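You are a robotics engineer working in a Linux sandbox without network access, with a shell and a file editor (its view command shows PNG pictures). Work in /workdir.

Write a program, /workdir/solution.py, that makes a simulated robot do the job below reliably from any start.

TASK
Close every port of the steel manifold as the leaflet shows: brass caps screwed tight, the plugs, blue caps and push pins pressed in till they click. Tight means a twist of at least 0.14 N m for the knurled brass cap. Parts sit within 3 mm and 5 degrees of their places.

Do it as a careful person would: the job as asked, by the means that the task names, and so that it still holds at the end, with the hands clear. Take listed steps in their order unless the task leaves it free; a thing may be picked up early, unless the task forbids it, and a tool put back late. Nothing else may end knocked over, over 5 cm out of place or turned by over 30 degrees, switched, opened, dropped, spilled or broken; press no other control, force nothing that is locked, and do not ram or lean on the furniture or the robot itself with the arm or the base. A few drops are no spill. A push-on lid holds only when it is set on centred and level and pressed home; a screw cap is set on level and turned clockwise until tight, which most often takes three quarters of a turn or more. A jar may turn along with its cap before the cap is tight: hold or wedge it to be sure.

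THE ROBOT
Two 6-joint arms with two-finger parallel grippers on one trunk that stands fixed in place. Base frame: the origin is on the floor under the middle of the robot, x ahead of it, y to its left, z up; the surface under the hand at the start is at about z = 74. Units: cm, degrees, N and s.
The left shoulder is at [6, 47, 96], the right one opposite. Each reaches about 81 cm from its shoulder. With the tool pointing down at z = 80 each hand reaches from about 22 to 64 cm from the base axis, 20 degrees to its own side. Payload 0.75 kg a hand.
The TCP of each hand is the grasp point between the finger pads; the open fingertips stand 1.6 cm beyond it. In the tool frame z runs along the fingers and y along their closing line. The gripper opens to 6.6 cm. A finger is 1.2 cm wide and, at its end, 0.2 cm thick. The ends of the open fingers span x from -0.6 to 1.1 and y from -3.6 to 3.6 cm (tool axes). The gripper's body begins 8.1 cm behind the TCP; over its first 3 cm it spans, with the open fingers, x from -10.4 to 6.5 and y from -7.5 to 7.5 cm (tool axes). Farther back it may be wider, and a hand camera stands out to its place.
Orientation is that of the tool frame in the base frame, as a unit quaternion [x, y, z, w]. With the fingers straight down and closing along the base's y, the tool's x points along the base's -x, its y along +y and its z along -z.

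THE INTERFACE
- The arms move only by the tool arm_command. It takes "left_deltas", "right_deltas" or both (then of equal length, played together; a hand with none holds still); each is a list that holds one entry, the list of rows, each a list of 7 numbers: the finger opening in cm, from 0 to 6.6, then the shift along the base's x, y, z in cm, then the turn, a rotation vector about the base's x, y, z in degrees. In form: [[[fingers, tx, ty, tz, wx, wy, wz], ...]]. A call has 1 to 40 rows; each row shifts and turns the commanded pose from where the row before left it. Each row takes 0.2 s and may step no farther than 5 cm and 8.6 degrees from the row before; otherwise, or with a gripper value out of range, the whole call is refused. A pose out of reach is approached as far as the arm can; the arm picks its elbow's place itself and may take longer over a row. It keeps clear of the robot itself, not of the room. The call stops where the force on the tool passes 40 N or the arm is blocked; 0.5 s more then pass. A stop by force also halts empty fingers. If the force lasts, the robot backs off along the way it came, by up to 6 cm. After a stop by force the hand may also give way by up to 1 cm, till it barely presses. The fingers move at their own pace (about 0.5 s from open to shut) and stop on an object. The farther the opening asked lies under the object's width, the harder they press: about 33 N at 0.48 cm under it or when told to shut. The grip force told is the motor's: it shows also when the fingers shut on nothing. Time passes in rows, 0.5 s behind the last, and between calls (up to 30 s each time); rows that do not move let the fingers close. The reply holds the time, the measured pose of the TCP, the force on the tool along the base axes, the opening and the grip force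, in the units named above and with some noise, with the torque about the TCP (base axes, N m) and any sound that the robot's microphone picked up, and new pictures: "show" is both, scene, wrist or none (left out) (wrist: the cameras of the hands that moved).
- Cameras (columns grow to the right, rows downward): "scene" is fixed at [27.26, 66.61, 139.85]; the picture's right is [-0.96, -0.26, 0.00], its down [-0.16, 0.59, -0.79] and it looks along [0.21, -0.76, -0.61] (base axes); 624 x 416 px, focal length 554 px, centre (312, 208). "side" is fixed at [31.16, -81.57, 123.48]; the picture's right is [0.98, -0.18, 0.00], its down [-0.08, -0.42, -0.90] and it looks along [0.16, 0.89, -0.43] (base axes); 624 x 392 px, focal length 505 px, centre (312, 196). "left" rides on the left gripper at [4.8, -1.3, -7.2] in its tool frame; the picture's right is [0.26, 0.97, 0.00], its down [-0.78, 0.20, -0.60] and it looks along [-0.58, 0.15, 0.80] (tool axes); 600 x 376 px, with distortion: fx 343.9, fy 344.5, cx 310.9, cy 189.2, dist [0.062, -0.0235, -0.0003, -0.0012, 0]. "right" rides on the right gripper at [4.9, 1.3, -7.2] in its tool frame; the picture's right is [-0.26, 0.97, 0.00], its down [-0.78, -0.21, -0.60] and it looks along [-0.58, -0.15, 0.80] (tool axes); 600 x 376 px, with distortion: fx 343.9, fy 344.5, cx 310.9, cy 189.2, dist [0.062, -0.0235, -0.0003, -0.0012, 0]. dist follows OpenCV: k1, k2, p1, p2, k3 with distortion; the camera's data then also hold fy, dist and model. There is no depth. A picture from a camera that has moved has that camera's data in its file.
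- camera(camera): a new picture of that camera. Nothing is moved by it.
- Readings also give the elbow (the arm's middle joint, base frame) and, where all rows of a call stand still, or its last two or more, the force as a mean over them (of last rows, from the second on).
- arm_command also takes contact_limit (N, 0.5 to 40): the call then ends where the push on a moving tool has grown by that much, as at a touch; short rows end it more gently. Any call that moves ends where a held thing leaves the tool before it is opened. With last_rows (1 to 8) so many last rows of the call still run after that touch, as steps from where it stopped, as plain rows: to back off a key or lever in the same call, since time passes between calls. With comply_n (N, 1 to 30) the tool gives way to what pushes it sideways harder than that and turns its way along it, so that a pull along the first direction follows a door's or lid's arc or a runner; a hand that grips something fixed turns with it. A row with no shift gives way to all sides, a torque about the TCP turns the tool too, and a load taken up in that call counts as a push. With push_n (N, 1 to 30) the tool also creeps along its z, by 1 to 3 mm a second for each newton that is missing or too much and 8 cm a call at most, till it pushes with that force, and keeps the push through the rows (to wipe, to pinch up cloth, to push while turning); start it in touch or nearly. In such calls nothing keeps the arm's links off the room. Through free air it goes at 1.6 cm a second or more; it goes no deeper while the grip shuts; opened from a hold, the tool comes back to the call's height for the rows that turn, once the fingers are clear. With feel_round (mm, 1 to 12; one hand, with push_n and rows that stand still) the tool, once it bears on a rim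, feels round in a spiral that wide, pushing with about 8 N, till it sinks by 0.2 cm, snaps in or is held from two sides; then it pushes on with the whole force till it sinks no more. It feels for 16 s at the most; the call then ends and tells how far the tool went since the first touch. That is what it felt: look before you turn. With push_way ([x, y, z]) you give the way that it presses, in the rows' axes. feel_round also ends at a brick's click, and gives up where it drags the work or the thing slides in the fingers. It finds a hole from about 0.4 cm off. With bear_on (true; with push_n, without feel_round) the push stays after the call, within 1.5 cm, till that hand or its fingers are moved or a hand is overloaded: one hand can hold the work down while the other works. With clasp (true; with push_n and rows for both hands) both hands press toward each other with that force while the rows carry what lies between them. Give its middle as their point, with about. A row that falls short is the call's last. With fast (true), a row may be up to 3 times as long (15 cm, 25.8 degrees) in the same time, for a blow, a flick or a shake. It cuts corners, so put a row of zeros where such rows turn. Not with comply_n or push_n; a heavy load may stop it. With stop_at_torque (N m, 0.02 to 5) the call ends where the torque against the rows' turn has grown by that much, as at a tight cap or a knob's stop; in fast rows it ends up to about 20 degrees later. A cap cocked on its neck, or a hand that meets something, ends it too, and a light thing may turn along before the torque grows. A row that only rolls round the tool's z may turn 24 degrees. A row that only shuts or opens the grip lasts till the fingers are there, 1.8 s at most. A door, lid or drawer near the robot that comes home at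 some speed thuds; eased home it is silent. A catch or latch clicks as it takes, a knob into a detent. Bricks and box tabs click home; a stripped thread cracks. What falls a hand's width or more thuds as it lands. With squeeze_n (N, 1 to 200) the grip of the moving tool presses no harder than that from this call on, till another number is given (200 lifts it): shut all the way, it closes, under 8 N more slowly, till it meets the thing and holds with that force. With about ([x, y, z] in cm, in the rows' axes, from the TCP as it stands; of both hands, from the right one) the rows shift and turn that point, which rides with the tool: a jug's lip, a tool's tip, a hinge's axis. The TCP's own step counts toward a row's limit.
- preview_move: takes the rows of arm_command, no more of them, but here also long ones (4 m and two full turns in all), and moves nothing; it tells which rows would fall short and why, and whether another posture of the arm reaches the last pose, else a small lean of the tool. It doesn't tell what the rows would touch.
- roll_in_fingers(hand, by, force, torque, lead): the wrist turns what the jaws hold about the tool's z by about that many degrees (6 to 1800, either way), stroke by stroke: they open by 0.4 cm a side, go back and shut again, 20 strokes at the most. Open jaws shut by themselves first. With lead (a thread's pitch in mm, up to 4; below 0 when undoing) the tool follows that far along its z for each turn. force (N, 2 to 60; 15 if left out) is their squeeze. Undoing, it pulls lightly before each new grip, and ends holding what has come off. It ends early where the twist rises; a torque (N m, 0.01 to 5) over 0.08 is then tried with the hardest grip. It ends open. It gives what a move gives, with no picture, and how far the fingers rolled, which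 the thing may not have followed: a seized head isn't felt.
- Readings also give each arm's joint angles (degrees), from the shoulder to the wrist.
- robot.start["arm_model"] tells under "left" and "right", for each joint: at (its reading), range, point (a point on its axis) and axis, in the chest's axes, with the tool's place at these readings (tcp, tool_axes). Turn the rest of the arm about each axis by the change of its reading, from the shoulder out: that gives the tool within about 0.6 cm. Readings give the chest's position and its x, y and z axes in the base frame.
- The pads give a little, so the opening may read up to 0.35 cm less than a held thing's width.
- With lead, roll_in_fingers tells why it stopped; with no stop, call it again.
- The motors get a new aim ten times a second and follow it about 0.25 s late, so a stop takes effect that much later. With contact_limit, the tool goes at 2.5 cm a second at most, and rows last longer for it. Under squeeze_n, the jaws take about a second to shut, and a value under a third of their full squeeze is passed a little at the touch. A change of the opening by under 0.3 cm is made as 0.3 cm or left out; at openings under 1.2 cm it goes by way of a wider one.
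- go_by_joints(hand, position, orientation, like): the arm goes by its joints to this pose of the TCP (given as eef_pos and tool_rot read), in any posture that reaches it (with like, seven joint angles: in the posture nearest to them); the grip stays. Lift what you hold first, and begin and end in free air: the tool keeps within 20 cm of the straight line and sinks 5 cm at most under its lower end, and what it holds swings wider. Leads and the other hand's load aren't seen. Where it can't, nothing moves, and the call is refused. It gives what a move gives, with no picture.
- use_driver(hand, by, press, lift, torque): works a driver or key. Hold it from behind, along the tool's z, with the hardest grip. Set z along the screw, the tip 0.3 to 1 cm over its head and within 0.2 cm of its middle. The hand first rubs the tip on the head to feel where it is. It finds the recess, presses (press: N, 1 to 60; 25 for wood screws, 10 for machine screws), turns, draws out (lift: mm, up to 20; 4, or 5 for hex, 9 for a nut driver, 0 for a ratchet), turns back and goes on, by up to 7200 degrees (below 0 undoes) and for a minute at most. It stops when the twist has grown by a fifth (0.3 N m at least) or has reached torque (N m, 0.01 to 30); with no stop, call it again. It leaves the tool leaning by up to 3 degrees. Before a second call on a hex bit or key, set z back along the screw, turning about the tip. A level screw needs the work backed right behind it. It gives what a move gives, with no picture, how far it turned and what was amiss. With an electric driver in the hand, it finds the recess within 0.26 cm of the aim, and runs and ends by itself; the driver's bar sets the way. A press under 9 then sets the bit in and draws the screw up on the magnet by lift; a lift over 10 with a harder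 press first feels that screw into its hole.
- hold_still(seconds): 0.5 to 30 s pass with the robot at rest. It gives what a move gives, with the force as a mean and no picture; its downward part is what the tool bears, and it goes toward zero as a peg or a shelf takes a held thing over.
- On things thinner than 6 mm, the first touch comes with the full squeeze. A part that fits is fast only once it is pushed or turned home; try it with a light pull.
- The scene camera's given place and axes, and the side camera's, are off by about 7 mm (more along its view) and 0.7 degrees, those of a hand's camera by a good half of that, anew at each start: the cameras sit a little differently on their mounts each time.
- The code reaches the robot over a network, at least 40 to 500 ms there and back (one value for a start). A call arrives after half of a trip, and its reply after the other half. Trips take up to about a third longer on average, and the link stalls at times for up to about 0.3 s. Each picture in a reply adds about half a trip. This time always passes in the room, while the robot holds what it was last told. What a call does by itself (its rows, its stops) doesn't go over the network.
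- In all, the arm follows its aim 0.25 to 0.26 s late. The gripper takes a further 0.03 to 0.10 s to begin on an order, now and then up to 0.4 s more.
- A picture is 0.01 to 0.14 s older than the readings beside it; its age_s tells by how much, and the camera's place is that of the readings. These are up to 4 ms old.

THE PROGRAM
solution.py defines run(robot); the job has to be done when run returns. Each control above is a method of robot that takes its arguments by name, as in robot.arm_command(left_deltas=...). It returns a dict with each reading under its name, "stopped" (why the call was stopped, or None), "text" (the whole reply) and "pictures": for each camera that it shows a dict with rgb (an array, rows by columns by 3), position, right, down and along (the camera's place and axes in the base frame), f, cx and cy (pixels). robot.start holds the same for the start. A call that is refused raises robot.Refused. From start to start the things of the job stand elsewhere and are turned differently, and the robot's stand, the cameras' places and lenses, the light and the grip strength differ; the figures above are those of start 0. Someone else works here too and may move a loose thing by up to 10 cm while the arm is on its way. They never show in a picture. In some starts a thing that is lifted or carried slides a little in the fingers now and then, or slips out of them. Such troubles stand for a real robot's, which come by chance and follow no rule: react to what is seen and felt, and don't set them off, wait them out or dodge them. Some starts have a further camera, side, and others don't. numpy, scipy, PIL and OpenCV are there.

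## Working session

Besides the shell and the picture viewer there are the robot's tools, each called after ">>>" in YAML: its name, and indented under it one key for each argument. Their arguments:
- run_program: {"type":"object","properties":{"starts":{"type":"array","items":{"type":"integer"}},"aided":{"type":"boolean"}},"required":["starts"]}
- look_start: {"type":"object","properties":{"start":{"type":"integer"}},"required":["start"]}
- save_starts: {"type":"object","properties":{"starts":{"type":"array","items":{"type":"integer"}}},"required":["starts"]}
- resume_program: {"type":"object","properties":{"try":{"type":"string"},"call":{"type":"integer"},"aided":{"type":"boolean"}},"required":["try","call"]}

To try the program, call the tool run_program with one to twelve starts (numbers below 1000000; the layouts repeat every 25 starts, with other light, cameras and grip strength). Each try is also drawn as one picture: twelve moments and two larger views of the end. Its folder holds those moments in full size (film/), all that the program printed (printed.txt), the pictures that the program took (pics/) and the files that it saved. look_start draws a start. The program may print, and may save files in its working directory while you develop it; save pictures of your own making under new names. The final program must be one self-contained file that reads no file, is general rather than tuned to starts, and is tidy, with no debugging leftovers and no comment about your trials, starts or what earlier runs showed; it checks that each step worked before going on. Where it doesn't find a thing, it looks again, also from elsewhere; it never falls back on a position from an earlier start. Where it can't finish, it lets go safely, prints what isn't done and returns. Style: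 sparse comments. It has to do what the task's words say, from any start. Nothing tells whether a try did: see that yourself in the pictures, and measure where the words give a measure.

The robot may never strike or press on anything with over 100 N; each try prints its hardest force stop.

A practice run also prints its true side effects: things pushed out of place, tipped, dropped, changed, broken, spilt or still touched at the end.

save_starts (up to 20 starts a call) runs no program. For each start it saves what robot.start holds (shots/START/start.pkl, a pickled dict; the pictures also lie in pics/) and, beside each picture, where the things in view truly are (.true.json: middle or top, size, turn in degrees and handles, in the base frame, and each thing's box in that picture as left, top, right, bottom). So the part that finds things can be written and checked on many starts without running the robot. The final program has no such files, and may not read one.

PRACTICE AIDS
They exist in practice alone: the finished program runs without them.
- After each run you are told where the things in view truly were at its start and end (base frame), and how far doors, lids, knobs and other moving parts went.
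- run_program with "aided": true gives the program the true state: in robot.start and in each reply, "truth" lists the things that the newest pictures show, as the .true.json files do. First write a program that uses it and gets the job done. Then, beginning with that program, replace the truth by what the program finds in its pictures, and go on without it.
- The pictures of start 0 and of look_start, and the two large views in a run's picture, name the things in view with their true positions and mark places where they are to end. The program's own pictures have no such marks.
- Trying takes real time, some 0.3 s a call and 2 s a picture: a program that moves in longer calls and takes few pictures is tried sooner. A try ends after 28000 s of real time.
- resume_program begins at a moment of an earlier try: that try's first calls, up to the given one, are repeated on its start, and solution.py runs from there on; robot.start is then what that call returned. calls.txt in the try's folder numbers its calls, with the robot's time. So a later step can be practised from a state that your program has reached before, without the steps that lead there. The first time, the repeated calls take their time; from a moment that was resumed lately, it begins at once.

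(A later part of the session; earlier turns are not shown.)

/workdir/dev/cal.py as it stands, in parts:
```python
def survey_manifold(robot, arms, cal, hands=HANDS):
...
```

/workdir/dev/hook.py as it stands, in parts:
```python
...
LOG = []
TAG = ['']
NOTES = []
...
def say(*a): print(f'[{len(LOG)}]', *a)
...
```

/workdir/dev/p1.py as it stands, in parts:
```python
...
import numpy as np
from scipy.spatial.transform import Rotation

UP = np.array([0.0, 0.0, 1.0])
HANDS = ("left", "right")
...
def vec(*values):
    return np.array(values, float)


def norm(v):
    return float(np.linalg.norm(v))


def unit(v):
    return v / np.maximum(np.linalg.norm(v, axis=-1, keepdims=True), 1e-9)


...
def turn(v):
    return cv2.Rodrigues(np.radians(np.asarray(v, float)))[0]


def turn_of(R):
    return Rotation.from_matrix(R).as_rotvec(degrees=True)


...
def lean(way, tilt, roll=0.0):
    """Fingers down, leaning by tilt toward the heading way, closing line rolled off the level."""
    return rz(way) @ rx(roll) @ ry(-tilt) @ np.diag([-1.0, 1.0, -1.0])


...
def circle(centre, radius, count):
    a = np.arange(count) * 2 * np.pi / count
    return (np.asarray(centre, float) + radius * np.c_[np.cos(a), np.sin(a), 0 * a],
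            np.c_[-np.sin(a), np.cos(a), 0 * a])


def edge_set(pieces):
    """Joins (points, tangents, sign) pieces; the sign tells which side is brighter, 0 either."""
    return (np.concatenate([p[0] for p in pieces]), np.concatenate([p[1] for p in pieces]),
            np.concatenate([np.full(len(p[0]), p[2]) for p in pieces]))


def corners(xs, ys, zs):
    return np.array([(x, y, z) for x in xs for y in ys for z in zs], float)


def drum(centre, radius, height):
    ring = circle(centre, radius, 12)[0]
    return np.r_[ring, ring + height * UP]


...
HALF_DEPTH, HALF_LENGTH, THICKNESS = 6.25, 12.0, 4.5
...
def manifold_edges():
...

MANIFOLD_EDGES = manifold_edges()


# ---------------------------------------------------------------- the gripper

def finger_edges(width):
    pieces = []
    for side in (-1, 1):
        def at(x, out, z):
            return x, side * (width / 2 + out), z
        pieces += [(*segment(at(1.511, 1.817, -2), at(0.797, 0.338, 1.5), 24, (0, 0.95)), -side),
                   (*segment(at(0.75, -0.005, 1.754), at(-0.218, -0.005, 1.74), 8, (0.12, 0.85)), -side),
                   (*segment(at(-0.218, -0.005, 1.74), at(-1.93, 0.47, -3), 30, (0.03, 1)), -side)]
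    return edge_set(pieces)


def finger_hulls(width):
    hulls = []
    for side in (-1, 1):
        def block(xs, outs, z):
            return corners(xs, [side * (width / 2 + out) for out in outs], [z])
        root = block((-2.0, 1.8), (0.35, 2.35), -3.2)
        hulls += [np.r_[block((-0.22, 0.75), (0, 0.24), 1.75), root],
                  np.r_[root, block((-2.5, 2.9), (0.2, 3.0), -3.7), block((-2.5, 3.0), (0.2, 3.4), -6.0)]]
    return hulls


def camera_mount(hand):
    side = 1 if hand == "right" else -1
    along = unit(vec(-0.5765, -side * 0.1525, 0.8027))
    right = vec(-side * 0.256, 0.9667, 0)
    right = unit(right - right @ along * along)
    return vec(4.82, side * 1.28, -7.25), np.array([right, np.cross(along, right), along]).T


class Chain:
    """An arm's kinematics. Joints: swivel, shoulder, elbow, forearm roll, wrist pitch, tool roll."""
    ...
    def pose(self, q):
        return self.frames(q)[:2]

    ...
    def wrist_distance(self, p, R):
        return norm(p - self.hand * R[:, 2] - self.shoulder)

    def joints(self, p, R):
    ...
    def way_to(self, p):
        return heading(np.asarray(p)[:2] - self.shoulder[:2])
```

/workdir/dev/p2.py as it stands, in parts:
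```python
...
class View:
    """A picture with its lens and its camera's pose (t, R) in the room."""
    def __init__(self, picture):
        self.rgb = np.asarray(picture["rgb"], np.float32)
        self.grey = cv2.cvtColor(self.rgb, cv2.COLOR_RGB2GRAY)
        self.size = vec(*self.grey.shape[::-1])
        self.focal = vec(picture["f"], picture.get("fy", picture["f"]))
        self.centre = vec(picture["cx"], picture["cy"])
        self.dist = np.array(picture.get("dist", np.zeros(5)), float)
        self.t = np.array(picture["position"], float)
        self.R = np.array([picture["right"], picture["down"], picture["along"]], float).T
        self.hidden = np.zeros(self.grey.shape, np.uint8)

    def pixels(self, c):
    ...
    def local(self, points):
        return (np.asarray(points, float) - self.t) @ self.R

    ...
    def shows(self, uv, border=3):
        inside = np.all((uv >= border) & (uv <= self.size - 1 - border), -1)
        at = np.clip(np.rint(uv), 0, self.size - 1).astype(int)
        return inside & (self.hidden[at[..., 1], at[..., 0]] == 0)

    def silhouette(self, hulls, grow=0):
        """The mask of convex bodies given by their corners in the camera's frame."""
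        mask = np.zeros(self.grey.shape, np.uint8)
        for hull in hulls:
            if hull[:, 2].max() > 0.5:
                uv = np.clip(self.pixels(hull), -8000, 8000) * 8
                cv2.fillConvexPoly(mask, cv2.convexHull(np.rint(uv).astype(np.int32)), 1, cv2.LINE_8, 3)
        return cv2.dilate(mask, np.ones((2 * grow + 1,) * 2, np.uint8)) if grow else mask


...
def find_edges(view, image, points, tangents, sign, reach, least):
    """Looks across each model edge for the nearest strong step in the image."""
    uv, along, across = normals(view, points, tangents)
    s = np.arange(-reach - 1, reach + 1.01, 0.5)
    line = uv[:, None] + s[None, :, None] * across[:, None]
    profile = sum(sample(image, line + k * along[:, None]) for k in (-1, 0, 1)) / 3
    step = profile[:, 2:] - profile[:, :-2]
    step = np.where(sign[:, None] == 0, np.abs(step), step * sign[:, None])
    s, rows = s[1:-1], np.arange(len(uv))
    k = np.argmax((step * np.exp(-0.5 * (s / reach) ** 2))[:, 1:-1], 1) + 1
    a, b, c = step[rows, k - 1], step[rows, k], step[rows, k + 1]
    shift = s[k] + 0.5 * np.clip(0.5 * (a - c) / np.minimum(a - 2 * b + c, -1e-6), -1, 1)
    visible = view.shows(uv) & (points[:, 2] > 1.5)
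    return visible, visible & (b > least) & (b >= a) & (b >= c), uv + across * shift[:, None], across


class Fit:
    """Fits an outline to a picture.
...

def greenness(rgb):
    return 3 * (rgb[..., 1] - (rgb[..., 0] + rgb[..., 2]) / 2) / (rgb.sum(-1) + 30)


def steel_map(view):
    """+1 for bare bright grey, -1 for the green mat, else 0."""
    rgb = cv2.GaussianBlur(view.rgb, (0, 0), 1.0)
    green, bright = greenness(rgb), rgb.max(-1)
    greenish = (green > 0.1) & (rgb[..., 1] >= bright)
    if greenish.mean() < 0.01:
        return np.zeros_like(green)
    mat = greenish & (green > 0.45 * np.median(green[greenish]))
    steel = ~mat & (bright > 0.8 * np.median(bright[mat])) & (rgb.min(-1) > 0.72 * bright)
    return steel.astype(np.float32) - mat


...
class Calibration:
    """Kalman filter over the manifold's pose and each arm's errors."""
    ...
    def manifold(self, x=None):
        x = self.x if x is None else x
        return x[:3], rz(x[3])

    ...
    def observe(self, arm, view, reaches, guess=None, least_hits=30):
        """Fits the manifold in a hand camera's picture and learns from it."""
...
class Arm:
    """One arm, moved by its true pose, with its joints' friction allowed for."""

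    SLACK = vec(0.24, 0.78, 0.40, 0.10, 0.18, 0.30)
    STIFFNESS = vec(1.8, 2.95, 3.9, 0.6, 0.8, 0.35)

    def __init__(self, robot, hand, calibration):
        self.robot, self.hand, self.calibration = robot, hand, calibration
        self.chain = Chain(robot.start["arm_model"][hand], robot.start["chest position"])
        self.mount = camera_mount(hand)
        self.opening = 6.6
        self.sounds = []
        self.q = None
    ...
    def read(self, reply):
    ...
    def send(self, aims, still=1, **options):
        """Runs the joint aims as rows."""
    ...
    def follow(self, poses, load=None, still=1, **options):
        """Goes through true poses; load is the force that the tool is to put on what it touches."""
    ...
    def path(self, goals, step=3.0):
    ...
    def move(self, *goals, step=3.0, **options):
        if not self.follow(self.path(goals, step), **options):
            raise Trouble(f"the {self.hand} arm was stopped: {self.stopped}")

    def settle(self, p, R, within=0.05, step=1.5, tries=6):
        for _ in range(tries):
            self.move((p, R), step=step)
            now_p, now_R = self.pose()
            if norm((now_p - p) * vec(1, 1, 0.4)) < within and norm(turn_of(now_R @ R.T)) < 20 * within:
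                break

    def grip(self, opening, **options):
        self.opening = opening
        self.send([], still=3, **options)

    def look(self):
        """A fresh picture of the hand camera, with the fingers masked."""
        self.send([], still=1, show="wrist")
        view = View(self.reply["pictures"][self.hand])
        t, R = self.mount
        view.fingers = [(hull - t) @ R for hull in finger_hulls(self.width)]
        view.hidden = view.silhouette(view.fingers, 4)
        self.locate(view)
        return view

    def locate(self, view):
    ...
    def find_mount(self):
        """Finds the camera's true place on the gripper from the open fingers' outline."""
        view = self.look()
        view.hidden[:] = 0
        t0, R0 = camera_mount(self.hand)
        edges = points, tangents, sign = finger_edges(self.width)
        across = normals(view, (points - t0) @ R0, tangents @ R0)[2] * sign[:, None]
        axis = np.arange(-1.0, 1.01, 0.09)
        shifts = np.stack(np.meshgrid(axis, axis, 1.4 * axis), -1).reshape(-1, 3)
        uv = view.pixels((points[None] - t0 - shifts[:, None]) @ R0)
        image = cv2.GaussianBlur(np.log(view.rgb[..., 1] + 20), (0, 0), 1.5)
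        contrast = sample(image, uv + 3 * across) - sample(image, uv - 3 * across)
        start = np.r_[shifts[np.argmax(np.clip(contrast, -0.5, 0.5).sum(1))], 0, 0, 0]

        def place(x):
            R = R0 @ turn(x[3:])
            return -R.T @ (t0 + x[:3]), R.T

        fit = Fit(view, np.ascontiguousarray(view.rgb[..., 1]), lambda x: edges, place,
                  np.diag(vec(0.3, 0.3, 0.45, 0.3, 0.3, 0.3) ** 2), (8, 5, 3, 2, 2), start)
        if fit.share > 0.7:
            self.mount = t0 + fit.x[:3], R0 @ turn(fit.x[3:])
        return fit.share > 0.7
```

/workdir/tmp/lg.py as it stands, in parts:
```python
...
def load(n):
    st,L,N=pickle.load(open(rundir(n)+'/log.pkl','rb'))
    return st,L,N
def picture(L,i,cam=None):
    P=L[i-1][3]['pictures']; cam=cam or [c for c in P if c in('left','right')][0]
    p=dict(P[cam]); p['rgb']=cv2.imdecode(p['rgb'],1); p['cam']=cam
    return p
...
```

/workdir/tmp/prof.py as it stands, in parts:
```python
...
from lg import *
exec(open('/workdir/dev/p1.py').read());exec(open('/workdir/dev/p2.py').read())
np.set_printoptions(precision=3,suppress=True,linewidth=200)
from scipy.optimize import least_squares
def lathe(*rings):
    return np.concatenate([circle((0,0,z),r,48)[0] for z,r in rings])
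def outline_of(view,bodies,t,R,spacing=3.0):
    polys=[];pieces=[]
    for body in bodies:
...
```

```bash
cd /workdir; python3 - <<'E'
import re
s=open('dev/p1.py').read()
s=s.replace("from scipy.spatial.transform","from scipy.spatial import ConvexHull\nfrom scipy.spatial.transform")
s=s.replace('''def drum(centre, radius, height):
    ring = circle(centre, radius, 12)[0]
    return np.r_[ring, ring + height * UP]
''','''def lathe(*rings):
    """The corners of a round convex body, from (height, radius) pairs."""
    return np.concatenate([circle((0, 0, z), radius, 36)[0] for z, radius in rings])
''')
s=s.replace('''MANIFOLD_EDGES = manifold_edges()
''','''MANIFOLD_EDGES = manifold_edges()


class Kind:
    """A kind of part: convex bodies about its foot, the colour mix that shows it, and its grip."""

    def __init__(self, name, bodies, tint, width, low):
        self.name, self.bodies, self.tint = name, bodies, np.array(tint, np.float32)
        self.width, self.low = width, low
        points = np.concatenate(bodies)
        self.height = points[:, 2].max()
        self.radius = np.linalg.norm(points[:, :2], axis=1).max()


def plug(base, flange, knob):
    return [lathe((0, base - 0.15), (0.15, base), (1.1, base)), lathe((1.1, flange), (1.32, flange)),
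            lathe((1.32, knob), (2.49, knob), (2.56, knob - 0.07))]


BRASS = Kind("brass cap", [lathe((0, 1.23), (1.67, 1.23), (1.82, 1.08))], (1, 0, -1), 2.46, 0.45)
BLUE = Kind("blue cap", [lathe((0, 1.19), (1.6, 1.19), (1.7, 1.09))], (0, -1, 1), 2.38, 0.45)
RED = Kind("red plug", plug(1.165, 1.55, 0.75), (1, -1, 0), 1.5, 1.5)
YELLOW = Kind("yellow plug", plug(0.71, 1.095, 0.58), (1, 0, -1), 1.16, 1.5)
PIN = Kind("push pin", [lathe((0, 0.7), (1.04, 0.7), (1.12, 0.62))], (0, 0, 1), 1.4, 0.25)
COVER = Kind("cover", [corners((-2.35, 2.35), (-3.45, 3.45), (0, 1.4))], (0, -1, 0), 4.7, 0.35)
HOLDER = Kind("pin holder", [corners((-2, 2), (-4.5, 4.5), (0, 2.6))], (1, 0, -1), 4.0, 1.0)
''')
open('dev/p1.py','w').write(s)
s=open('dev/p2.py').read()
s=s.replace('''        self.hidden = np.zeros(self.grey.shape, np.uint8)
''','''        self.hidden = np.zeros(self.grey.shape, bool)
        self.screens = []
''')
s=s.replace('''        inside = np.all((uv >= border) & (uv <= self.size - 1 - border), -1)
        at = np.clip(np.rint(uv), 0, self.size - 1).astype(int)
        return inside & (self.hidden[at[..., 1], at[..., 0]] == 0)
''','''        return np.all((uv >= border) & (uv <= self.size - 1 - border), -1)

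    def screen(self, corners):
        """Notes a convex body (camera frame) that hides what lies behind it."""
        self.screens.append(ConvexHull(corners).equations)

    def sees(self, points, margin=0.07):
        """Which points (camera frame) are in the picture and behind no screen."""
        clear = self.shows(self.pixels(points)) & (points[:, 2] > 1.5)
        for planes in self.screens:
            rate = points @ planes[:, :3].T
            cut = (margin - planes[:, 3]) / np.where(np.abs(rate) < 1e-9, 1e-9, rate)
            enter = np.where(rate < 0, cut, 0).max(1)
            clear &= enter >= np.where(rate >= 0, cut, 1).min(1).clip(max=1)
        return clear
''')
s=s.replace("    visible = view.shows(uv) & (points[:, 2] > 1.5)\n","    visible = view.sees(points)\n")
s=s.replace("        return cv2.dilate(mask, np.ones((2 * grow + 1,) * 2, np.uint8)) if grow else mask","        return cv2.dilate(mask, np.ones((2 * grow + 1,) * 2, np.uint8)) > 0")
s=s.replace("    return steel.astype(np.float32) - mat","    return (steel.astype(np.float32) - mat) * ~view.hidden")
s=s.replace('''        view.fingers = [(hull - t) @ R for hull in finger_hulls(self.width)]
        view.hidden = view.silhouette(view.fingers, 4)
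''','''        fingers = [(hull - t) @ R for hull in finger_hulls(self.width)]
        view.hidden = view.silhouette(fingers, 4)
        for hull in fingers:
            view.screen(hull)
''')
s=s.replace("        view.hidden[:] = 0\n","        view.screens = []\n")
s=s.replace("STIFFNESS = vec(1.8, 2.95, 3.9, 0.6, 0.8, 0.35)","STIFFNESS = vec(1.8, 4.0, 3.55, 0.6, 1.4, 0.35)")
s=s.replace('''def greenness(rgb):''','''def outline_of(view, bodies, t, R, spacing=3.0):
    """The edges of convex bodies that bound their joint silhouette, given their pose in the camera."""
    rims = []
    for body in bodies:
        uv = view.pixels(t + body @ R.T).astype(np.float32)
        order = cv2.convexHull(uv, returnPoints=False)[:, 0]
        order = np.r_[order, order[0]]
        rims.append((body[order], uv[order]))
    pieces = []
    for points, uv in rims:
        run = np.r_[0, np.cumsum(np.linalg.norm(np.diff(uv, axis=0), axis=1))]
        s = np.arange(0.5, run[-1], max(spacing, run[-1] / 150))
        k = np.searchsorted(run, s) - 1
        part = ((s - run[k]) / (run[k + 1] - run[k]))[:, None]
        free = np.array([all(other is uv or cv2.pointPolygonTest(other, at, True) < -1.5 for _, other in rims)
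                         for at in (uv[k] + part * (uv[k + 1] - uv[k])).tolist()], bool)
        sides = points[k + 1] - points[k]
        pieces.append(((points[k] + part * sides)[free], unit(sides)[free], -1))
    return edge_set(pieces)


class Part:
    """A part and its pose (t, R)."""

    def __init__(self, kind, t, R=np.eye(3)):
        self.kind, self.t, self.R = kind, np.array(t, float), R

    def bodies(self):
        return [self.t + body @ self.R.T for body in self.kind.bodies]

    def within(self, t, R):
        return Part(self.kind, R.T @ (self.t - t), R.T @ self.R)

    def carried(self, t, R):
        return Part(self.kind, t + R @ self.t, R @ self.R)

    def fitted(self, view, shift, twist, reaches, axes=np.eye(3)):
        """The part as the picture shows it; shift and twist are its leeway along the given axes."""
        middle = self.kind.height / 2 * UP

        def moved(x):
            R = turn(axes @ x[3:]) @ self.R
            return Part(self.kind, self.t + axes @ x[:3] + (self.R - R) @ middle, R)

        def place(x):
            part = moved(x).within(view.t, view.R)
            return part.t, part.R

        fit = Fit(view, view.rgb @ self.kind.tint, lambda x: outline_of(view, self.kind.bodies, *place(x)), place,
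                  np.diag(np.r_[shift, twist] ** 2), reaches)
        return moved(fit.x), fit


def greenness(rgb):''')
open('dev/p2.py','w').write(s)
E
cat > dev/x.py <<'E'

def truth_of(reply, name, near):
    best = None
    T = reply.get('truth') or []
    if isinstance(T, dict): T = T.get('things', [])
    for t in T:
        if t['name'] == name and (best is None or norm(vec(*t['centre'])[:2] - near[:2]) < norm(vec(*best['centre'])[:2] - near[:2])): best = t
    return best and (best['centre'], best['yaw'], best['tilt'], best['foot_top_z'])

NAMES = {BRASS: 'knurled brass cap', BLUE: 'thread cap', RED: 'large port plug', YELLOW: 'small port plug', PIN: 'push pin', COVER: 'valve face cover', HOLDER: 'push pin holder'}

def extra(reply):
    return [l for l in reply['text'].splitlines() if not l.startswith(('left_', 'right_', 'chest', 't:', 'left joints', 'right joints', 'stops so'))]

def grasp_pose(part, way, tilt, roll=0):
    R = lean(way, tilt, roll)
    x = 0.27 + 0.4 * min(tilt / 45, 1)
    h = part.kind.low + (0.75 - x) * np.sin(np.radians(tilt))
    return part.t + h * UP - R @ vec(x, 0, 1.74), R

def pick(arm, part, way, tilt, squeeze=200):
    TAG[0] = 'pick ' + part.kind.name
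    arm.opening = min(6.6, part.kind.width + 2.2)
    p, R = grasp_pose(part, way, tilt)
    arm.move((p + 10 * UP, R))
    for k, (up, back) in enumerate(((1.5, 3), (0, 0), (0, 0))):
        arm.settle(p + up * UP - back * R[:, 2], R, within=0.05 if k else .3)
        view = arm.look()
        table = arm.calibration.x[2] - THICKNESS + (2.6 if part.kind is PIN else 0)
        new, fit = Part(part.kind, (*part.t[:2], table)).fitted(view, (.5, .5, .1), (.01, .01, .01), (20, 12, 6, 3, 2) if k == 0 else (5, 3, 2))
        say('seen', new.t, new.t - part.t, fit.hits, round(fit.share, 2), np.sqrt(np.diag(fit.covariance))[:3])
        part = new
        p, R = grasp_pose(part, way, tilt)
    arm.grip(0.0, squeeze_n=squeeze)
    arm.send([], still=5)
    held = part.within(*arm.pose())
    say('grip', arm.width, arm.reply[arm.hand + '_gripper_force'], held.t, extra(arm.reply))
    held = check_held(arm, held)
    arm.move((p + 4 * UP, R))
    return check_held(arm, held)

def check_held(arm, held):
    view = arm.look()
    p, R = arm.pose()
    new, fit = held.carried(p, R).fitted(view, (.3, .1, .3), (1, 8, 1), (10, 6, 3, 2), R)
    new = new.within(p, R)
    say('held', new.t - held.t, turn_of(new.R @ held.R.T), fit.hits, round(fit.share, 2), np.sqrt(np.diag(fit.covariance)), truth_of(arm.reply, NAMES[held.kind], p))
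    return held

def tool_for(held, t, way):
    """Tool pose that stands the held part upright at t."""
    up = held.R[:, 2]
    tilt = np.degrees(np.arctan2(-up[0], -up[2]))
    R = lean(way, tilt)
    return t - R @ held.t, R

def hover(arm, held, spot, way, heights=(3, 1, .4)):
    cal = arm.calibration
    TAG[0] = 'hover'
    for k, h in enumerate(heights):
        t, M = cal.manifold()
        p, R = tool_for(held, t + M @ spot + h * UP, way)
        if k == 0:
            a, A = arm.pose()
            arm.move((vec(a[0], a[1], p[2] + 3), A), (p + 3 * UP, R))
        arm.settle(p, R, within=0.2 if k < 2 else .04)
        view = arm.look()
        for b in held.carried(*arm.pose()).within(view.t, view.R).bodies(): view.screen(b)
        before = arm.pose()[0] - cal.x[:3]
        ok = cal.observe(arm, view, (6, 4, 3, 2))
        say('hover', h, ok, arm.pose()[0] - cal.x[:3] - before)
    t, M = cal.manifold()
    p, R = tool_for(held, t + M @ spot + h * UP, way)
    arm.settle(p, R, within=0.04)
    return p - h * UP, R

def rel(arm, held, spot):
    t, M = arm.calibration.manifold()
    return held.carried(*arm.pose()).within(t, M).t - spot

def push_in(arm, held, spot, way, depth):
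    p, R = hover(arm, held, spot, way)
    TAG[0] = 'push'
    h = 0.4
    while h > -depth - 0.3:
        h -= 0.2
        arm.move((p + h * UP, R), still=2)
        r = rel(arm, held, spot)
        say(round(h, 2), r, arm.force, extra(arm.reply))
        if r[2] > h + 0.35: break
    check_held(arm, held)
    for f in (2, 5, 8, 11, 14, 17, 20, 23):
        now = arm.pose()
        arm.follow([(vec(p[0], p[1], now[0][2] - .05), R)], load=-f * UP, still=3)
        say('f', f, rel(arm, held, spot), turn_of(arm.pose()[1] @ R.T), arm.force, extra(arm.reply))
        if 'click' in arm.reply['text']: break
    check_held(arm, held)
    arm.move(arm.pose(), still=2)
    arm.move((arm.pose()[0] + .05 * UP, arm.pose()[1]), still=2)
    say('eased', arm.force)
    arm.grip(held.kind.width + 1.2)
    p, R = arm.pose()
    arm.move((p + 1.5 * UP - 2 * R[:, 2], R))
    arm.look()
    say('end', truth_of(arm.reply, NAMES[held.kind], p), extra(arm.reply))
    arm.move((p + 8 * UP - 2 * R[:, 2], R))
E
cat > dev/e5.py <<'E'
def main(robot):
    cal = Calibration()
    arms = {hand: Arm(robot, hand, cal) for hand in HANDS}
    survey_manifold(robot, arms, cal)
    arm = arms['right']
    for kind, at, spot, tilt, depth in ((YELLOW, (58, -33.4), (-3.2, 0, 0), 35, 1.1), (BLUE, (49, -28.6), (3, -6, 2.2), 37, 1.5), (RED, (68.7, -19.7), (3, -9.8, 0), 42, 1.1)):
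        t, M = cal.manifold()
        part = Part(kind, t + M @ (vec(*at, 74) - vec(55.7, 1, 78.5)))
        held = pick(arm, part, arm.chain.way_to(part.t), tilt)
        push_in(arm, held, vec(*spot), arm.chain.way_to(t + M @ spot), depth)
E
dev/mk p1.py p2.py cal.py x.py e5.py
```

```text
(no output)
```

>>> run_program:
  starts: [0]
  aided: true

```text
start 0: the program ran to its end; ended at 138 s after 90 calls; force stops 1, the hardest at 40 N; side effects: none; picture: runs/008_start0/film.png
truly, at the start (base frame, cm): valve face cover middle [59.1, 23.6, 74.7], turned -94.0 degrees; large port plug middle [68.7, -9.1, 75.3], turned -77.0 degrees; large port plug middle [68.7, -19.7, 75.3], turned -106.0 degrees; small port plug middle [54.7, -17.3, 75.3], turned -106.0 degrees; small port plug middle [60.0, -24.0, 75.3], turned -63.0 degrees; small port plug middle [58.0, -33.4, 75.3], turned -85.0 degrees; thread cap middle [41.6, -13.3, 74.8], turned -110.0 degrees; thread cap middle [49.0, -28.6, 74.8], turned -75.0 degrees; knurled brass cap middle [35.6, 11.0, 74.9], turned -79.0 degrees; knurled brass cap middle [48.2, 23.0, 74.9], turned -63.0 degrees; push pin middle [67.0, 28.2, 76.2], turned -80.0 degrees; push pin middle [67.8, 23.9, 76.2], turned -80.0 degrees; steel manifold middle [55.7, 1.0, 77.3], turned -90.0 degrees
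truly, at the end (base frame, cm): valve face cover middle [59.1, 23.6, 74.7], turned -94.0 degrees; large port plug middle [68.7, -9.1, 75.3], turned -77.0 degrees; large port plug middle [68.7, -19.7, 75.3], turned -106.0 degrees; small port plug middle [54.7, -17.3, 75.3], turned -106.0 degrees; small port plug middle [60.0, -24.0, 75.3], turned -63.0 degrees; small port plug middle [50.9, -35.3, 75.3], turned -86.0 degrees; thread cap middle [41.6, -13.3, 74.8], turned -110.0 degrees; thread cap middle [49.0, -28.6, 74.8], turned -75.0 degrees; knurled brass cap middle [35.6, 11.0, 74.9], turned -79.0 degrees; knurled brass cap middle [48.2, 23.0, 74.9], turned -63.0 degrees; push pin middle [67.0, 28.2, 76.2], turned -80.0 degrees; push pin middle [67.8, 23.9, 76.2], turned -80.0 degrees; steel manifold middle [55.7, 1.0, 77.3], turned -90.0 degrees; leaflet middle [82.3, -2.1, 87.3], turned -88.0 degrees; push pin holder middle [67.4, 26.0, 75.3], turned -80.0 degrees
 -0.14  3.05] []
[45] held [-0.  0. -0.] [-0.  0.  0.] 0 0.0 [0.3 0.1 0.3 1.  8.  1. ] ([50.9, -35.3, 75.3], -86.0, 0, [74.0, 76.6])
[47] held [-0. -0.  0.] [ 0. -0.  0.] 0 0.0 [0.3 0.1 0.3 1.  8.  1. ] ([50.9, -35.3, 75.3], -86.0, 0, [74.0, 76.6])
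[51] hover 3 True [ 0.   -0.01  0.01]
[53] hover 1 True [-0.    0.    0.01]
[60] hover 0.4 True [ 0.02 -0.01 -0.02]
[67] 0.2 [ 0.12 -0.04  0.34] [ 8.86  8.12 -1.8 ] []
[68] 0.0 [-0.04  0.02  0.18] [-8.81 -9.83  1.68] []
[69] -0.2 [ 0.03  0.03 -0.11] [1.38 0.58 3.19] []
[70] -0.4 [-0.1   0.03 -0.48] [-6.53 -5.74  2.22] []
[71] -0.6 [-0.05  0.01 -0.7 ] [-8.8  -9.66  2.17] []
[72] -0.8 [-0.05  0.04 -0.94] [0.78 1.26 2.79] []
[73] -1.0 [-0.15 -0.06 -1.18] [-7.66 -7.11  2.22] []
[74] -1.2 [-0.01  0.04 -1.26] [-10.22 -10.72   2.28] []
[75] -1.4 [ 0.2   0.15 -1.14] [ 6.    6.17 -1.48] []
[76] -1.6 [ 0.1   0.11 -1.38] [2.42 2.78 1.7 ] []
[77] held [ 0.  0. -0.] [-0. -0. -0.] 0 0.0 [0.3 0.1 0.3 1.  8.  1. ] ([54.7, -17.3, 75.3], -106.0, 0, [74.0, 76.6])
[78] f 2 [-0.11  0.   -1.72] [0.04 0.29 0.23] [-1.74 -0.28  2.31] []
[79] f 5 [ 0.11 -0.08 -2.08] [-0.   -0.2  -0.23] [-0.96 -2.03  6.72] []
[80] f 8 [ 0.17 -0.06 -2.13] [ 0.18 -0.36 -0.23] [-0.54 -2.04 12.61] []
[81] f 11 [ 0.16 -0.07 -2.12] [-0.08 -0.27  0.11] [-4.19 -4.71 16.24] []
[82] f 14 [ 0.16 -0.08 -2.12] [ 0.07 -0.17 -0.1 ] [ 1.45 -0.02 18.81] []
[83] f 17 [ 0.15 -0.06 -2.13] [ 0.27 -0.09 -0.04] [ 2.72  2.04 23.72] []
[84] f 20 [ 0.16 -0.07 -2.12] [ 0.17 -0.13 -0.07] [-5.08 -6.68 24.68] []
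[85] f 23 [ 0.16 -0.07 -2.12] [ 0.2  -0.12 -0.17] [ 0.93  0.21 27.75] []
[86] held [-0. -0. -0.] [-0.  0. -0.] 0 0.0 [0.3 0.1 0.3 1.  8.  1. ] ([54.7, -17.3, 75.3], -106.0, 0, [74.0, 76.6])
[88] eased [5.19 4.48 4.36]
Traceback (most recent call last):
  File "solution.py", line 848, in run
    try: main(Spy(robot))
         ~~~~^^^^^^^^^^^^
  File "solution.py", line 825, in main
    push_in(arm, held, vec(*spot), arm.chain.way_to(t + M @ spot), depth)
    ~~~~~~~^^^^^^^^^^^^^^^^^^^^^^^^^^^^^^^^^^^^^^^^^^^^^^^^^^^^^^^^^^^^^^
  File "solution.py", line 812, in push_in
    arm.move((p + 1.5 * UP - 2 * R[:, 2], R))
    ~~~~~~~~^^^^^^^^^^^^^^^^^^^^^^^^^^^^^^^^^
  File "solution.py", line 630, in move
    raise Trouble(f"the {self.hand} arm was stopped: {self.stopped}")
<run_path>.Trouble: the right arm was stopped: stopped in row 3 (right hand): the force on the tool passed its limit at 40 N (the readings are from after the stop); the commanded pose is now the measured one
cpu 3
```

```bash
cd /workdir; cat runs/008*/printed.txt | cut -c1-220
```

```text
[28] manifold [55.83  1.09 78.43  0.09]
[31] seen [ 58.19 -33.31  73.93] [0. 0. 0.] 0 0.0 [0.5 0.5 0.1]
[38] seen [ 58.19 -33.31  73.93] [0. 0. 0.] 0 0.0 [0.5 0.5 0.1]
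[42] seen [ 58.19 -33.31  73.93] [0. 0. 0.] 0 0.0 [0.5 0.5 0.1]
[44] grip 0.0 25.5 [ 1.54 -0.14  3.05] []
[45] held [-0.  0. -0.] [-0.  0.  0.] 0 0.0 [0.3 0.1 0.3 1.  8.  1. ] ([50.9, -35.3, 75.3], -86.0, 0, [74.0, 76.6])
[47] held [-0. -0.  0.] [ 0. -0.  0.] 0 0.0 [0.3 0.1 0.3 1.  8.  1. ] ([50.9, -35.3, 75.3], -86.0, 0, [74.0, 76.6])
[51] hover 3 True [ 0.   -0.01  0.01]
[53] hover 1 True [-0.    0.    0.01]
[60] hover 0.4 True [ 0.02 -0.01 -0.02]
[67] 0.2 [ 0.12 -0.04  0.34] [ 8.86  8.12 -1.8 ] []
[68] 0.0 [-0.04  0.02  0.18] [-8.81 -9.83  1.68] []
[69] -0.2 [ 0.03  0.03 -0.11] [1.38 0.58 3.19] []
[70] -0.4 [-0.1   0.03 -0.48] [-6.53 -5.74  2.22] []
[71] -0.6 [-0.05  0.01 -0.7 ] [-8.8  -9.66  2.17] []
[72] -0.8 [-0.05  0.04 -0.94] [0.78 1.26 2.79] []
[73] -1.0 [-0.15 -0.06 -1.18] [-7.66 -7.11  2.22] []
[74] -1.2 [-0.01  0.04 -1.26] [-10.22 -10.72   2.28] []
[75] -1.4 [ 0.2   0.15 -1.14] [ 6.    6.17 -1.48] []
[76] -1.6 [ 0.1   0.11 -1.38] [2.42 2.78 1.7 ] []
[77] held [ 0.  0. -0.] [-0. -0. -0.] 0 0.0 [0.3 0.1 0.3 1.  8.  1. ] ([54.7, -17.3, 75.3], -106.0, 0, [74.0, 76.6])
[78] f 2 [-0.11  0.   -1.72] [0.04 0.29 0.23] [-1.74 -0.28  2.31] []
[79] f 5 [ 0.11 -0.08 -2.08] [-0.   -0.2  -0.23] [-0.96 -2.03  6.72] []
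[80] f 8 [ 0.17 -0.06 -2.13] [ 0.18 -0.36 -0.23] [-0.54 -2.04 12.61] []
[81] f 11 [ 0.16 -0.07 -2.12] [-0.08 -0.27  0.11] [-4.19 -4.71 16.24] []
[82] f 14 [ 0.16 -0.08 -2.12] [ 0.07 -0.17 -0.1 ] [ 1.45 -0.02 18.81] []
[83] f 17 [ 0.15 -0.06 -2.13] [ 0.27 -0.09 -0.04] [ 2.72  2.04 23.72] []
[84] f 20 [ 0.16 -0.07 -2.12] [ 0.17 -0.13 -0.07] [-5.08 -6.68 24.68] []
[85] f 23 [ 0.16 -0.07 -2.12] [ 0.2  -0.12 -0.17] [ 0.93  0.21 27.75] []
[86] held [-0. -0. -0.] [-0.  0. -0.] 0 0.0 [0.3 0.1 0.3 1.  8.  1. ] ([54.7, -17.3, 75.3], -106.0, 0, [74.0, 76.6])
[88] eased [5.19 4.48 4.36]
Traceback (most recent call last):
  File "solution.py", line 848, in run
    try: main(Spy(robot))
         ~~~~^^^^^^^^^^^^
  File "solution.py", line 825, in main
    push_in(arm, held, vec(*spot), arm.chain.way_to(t + M @ spot), depth)
    ~~~~~~~^^^^^^^^^^^^^^^^^^^^^^^^^^^^^^^^^^^^^^^^^^^^^^^^^^^^^^^^^^^^^^
  File "solution.py", line 812, in push_in
    arm.move((p + 1.5 * UP - 2 * R[:, 2], R))
    ~~~~~~~~^^^^^^^^^^^^^^^^^^^^^^^^^^^^^^^^^
  File "solution.py", line 630, in move
    raise Trouble(f"the {self.hand} arm was stopped: {self.stopped}")
<run_path>.Trouble: the right arm was stopped: stopped in row 3 (right hand): the force on the tool passed its limit at 40 N (the readings are from after the stop); the commanded pose is now the measured one
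cpu 3
```

```bash
cd /workdir; cat > tmp/cov.py <<'E'
import sys; sys.path.insert(0,'/workdir/tmp')
from lg import *
exec(open('/workdir/dev/p1.py').read());exec(open('/workdir/dev/p2.py').read())
st,L,N=load(6)
xs,ys=np.arange(24,82,.25),np.arange(-50,50,.25)
G=np.stack(np.meshgrid(xs,ys,[75.],indexing='ij'),-1).reshape(-1,3)
cnt=np.zeros(len(G))
POSES=[((24,34,100),-10,-5),((26,16,100),-25,-5),((44,32,100),-5,-10),((50,20,99),-35,-5)]
for hand,side in(('left',1),('right',-1)):
    ch=Chain(st['arm_model'][hand],st['chest position'])
    for p,way,tilt in POSES:
        p=vec(*p)*vec(1,side,1);R=lean(side*way,tilt)
        print(hand,ch.joints(p,R).round(0),round(ch.wrist_distance(p,R),1))
        v=View(picture(L,31));t,M=camera_mount(hand);v.t,v.R=p+R@t,R@M
        for h in finger_hulls(6.6):v.screen((h-t)@M)
        v.screen(v.local(corners((49.45,61.95),(-11,13),(74,78.5))))
        c=v.local(G);cnt+=v.sees(c,.2)&v.shows(v.pixels(c),20)&(np.linalg.norm(c,axis=1)<50)
im=cv2.applyColorMap((np.minimum(cnt,4)*63).astype(np.uint8).reshape(len(xs),len(ys))[::-1,::-1],cv2.COLORMAP_VIRIDIS)
cv2.imwrite('tmp/a.png',cv2.resize(im,None,fx=2,fy=2,interpolation=0))
E
python3 tmp/cov.py
```

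```text
left [-34. -22. 124.  -2.  83. -24.] 33.7
left [-56.   6.  95.  -3.  84. -30.] 45.2
left [-20.  17.  80.  -3.  93. -15.] 50.1
left [-32.  39.  44.   0. 101.   3.] 58.1
right [ 34. -22. 124.   2.  83.  24.] 33.7
right [56.  6. 95.  3. 84. 30.] 45.2
right [20. 17. 80.  3. 93. 15.] 50.1
right [ 32.  39.  44.  -0. 101.  -3.] 58.1
```

View /workdir/tmp/a.png

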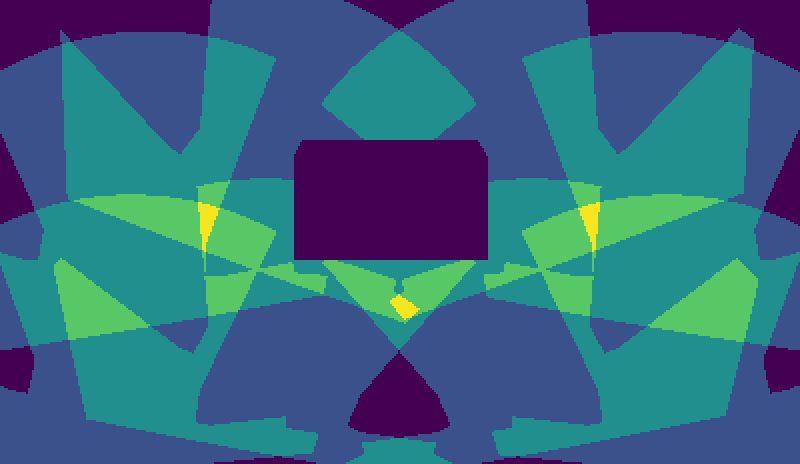

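```bash
cd /workdir; cat > dev/e6.py <<'E'
POSES=[((26,34,100),-10,-5),((24,7,100),-15,-5),((28,18,100),-25,-5),((50,20,99),-35,-5),((44,32,100),-5,-10)]
def main(robot):
    cal = Calibration()
    arms = {hand: Arm(robot, hand, cal) for hand in HANDS}
    for hand, side in (("left", 1), ("right", -1)):
        arms[hand].move((vec(34, side * 34, 100), lean(0, 0)))
    survey_manifold(robot, arms, cal)
    for hand, side in (("left", 1), ("right", -1)):
        arm = arms[hand]
        for p, way, tilt in POSES:
            arm.move((vec(*p) * vec(1, side, 1), lean(side * way, tilt)))
            TAG[0] = 'survey'
            view = arm.look()
            NOTES.append((hand, len(LOG), view.t, view.R, cal.manifold(), arm.pose(), arm.width, arm.mount))
E
dev/mk p1.py p2.py cal.py x.py e6.py
```

```text
(no output)
```

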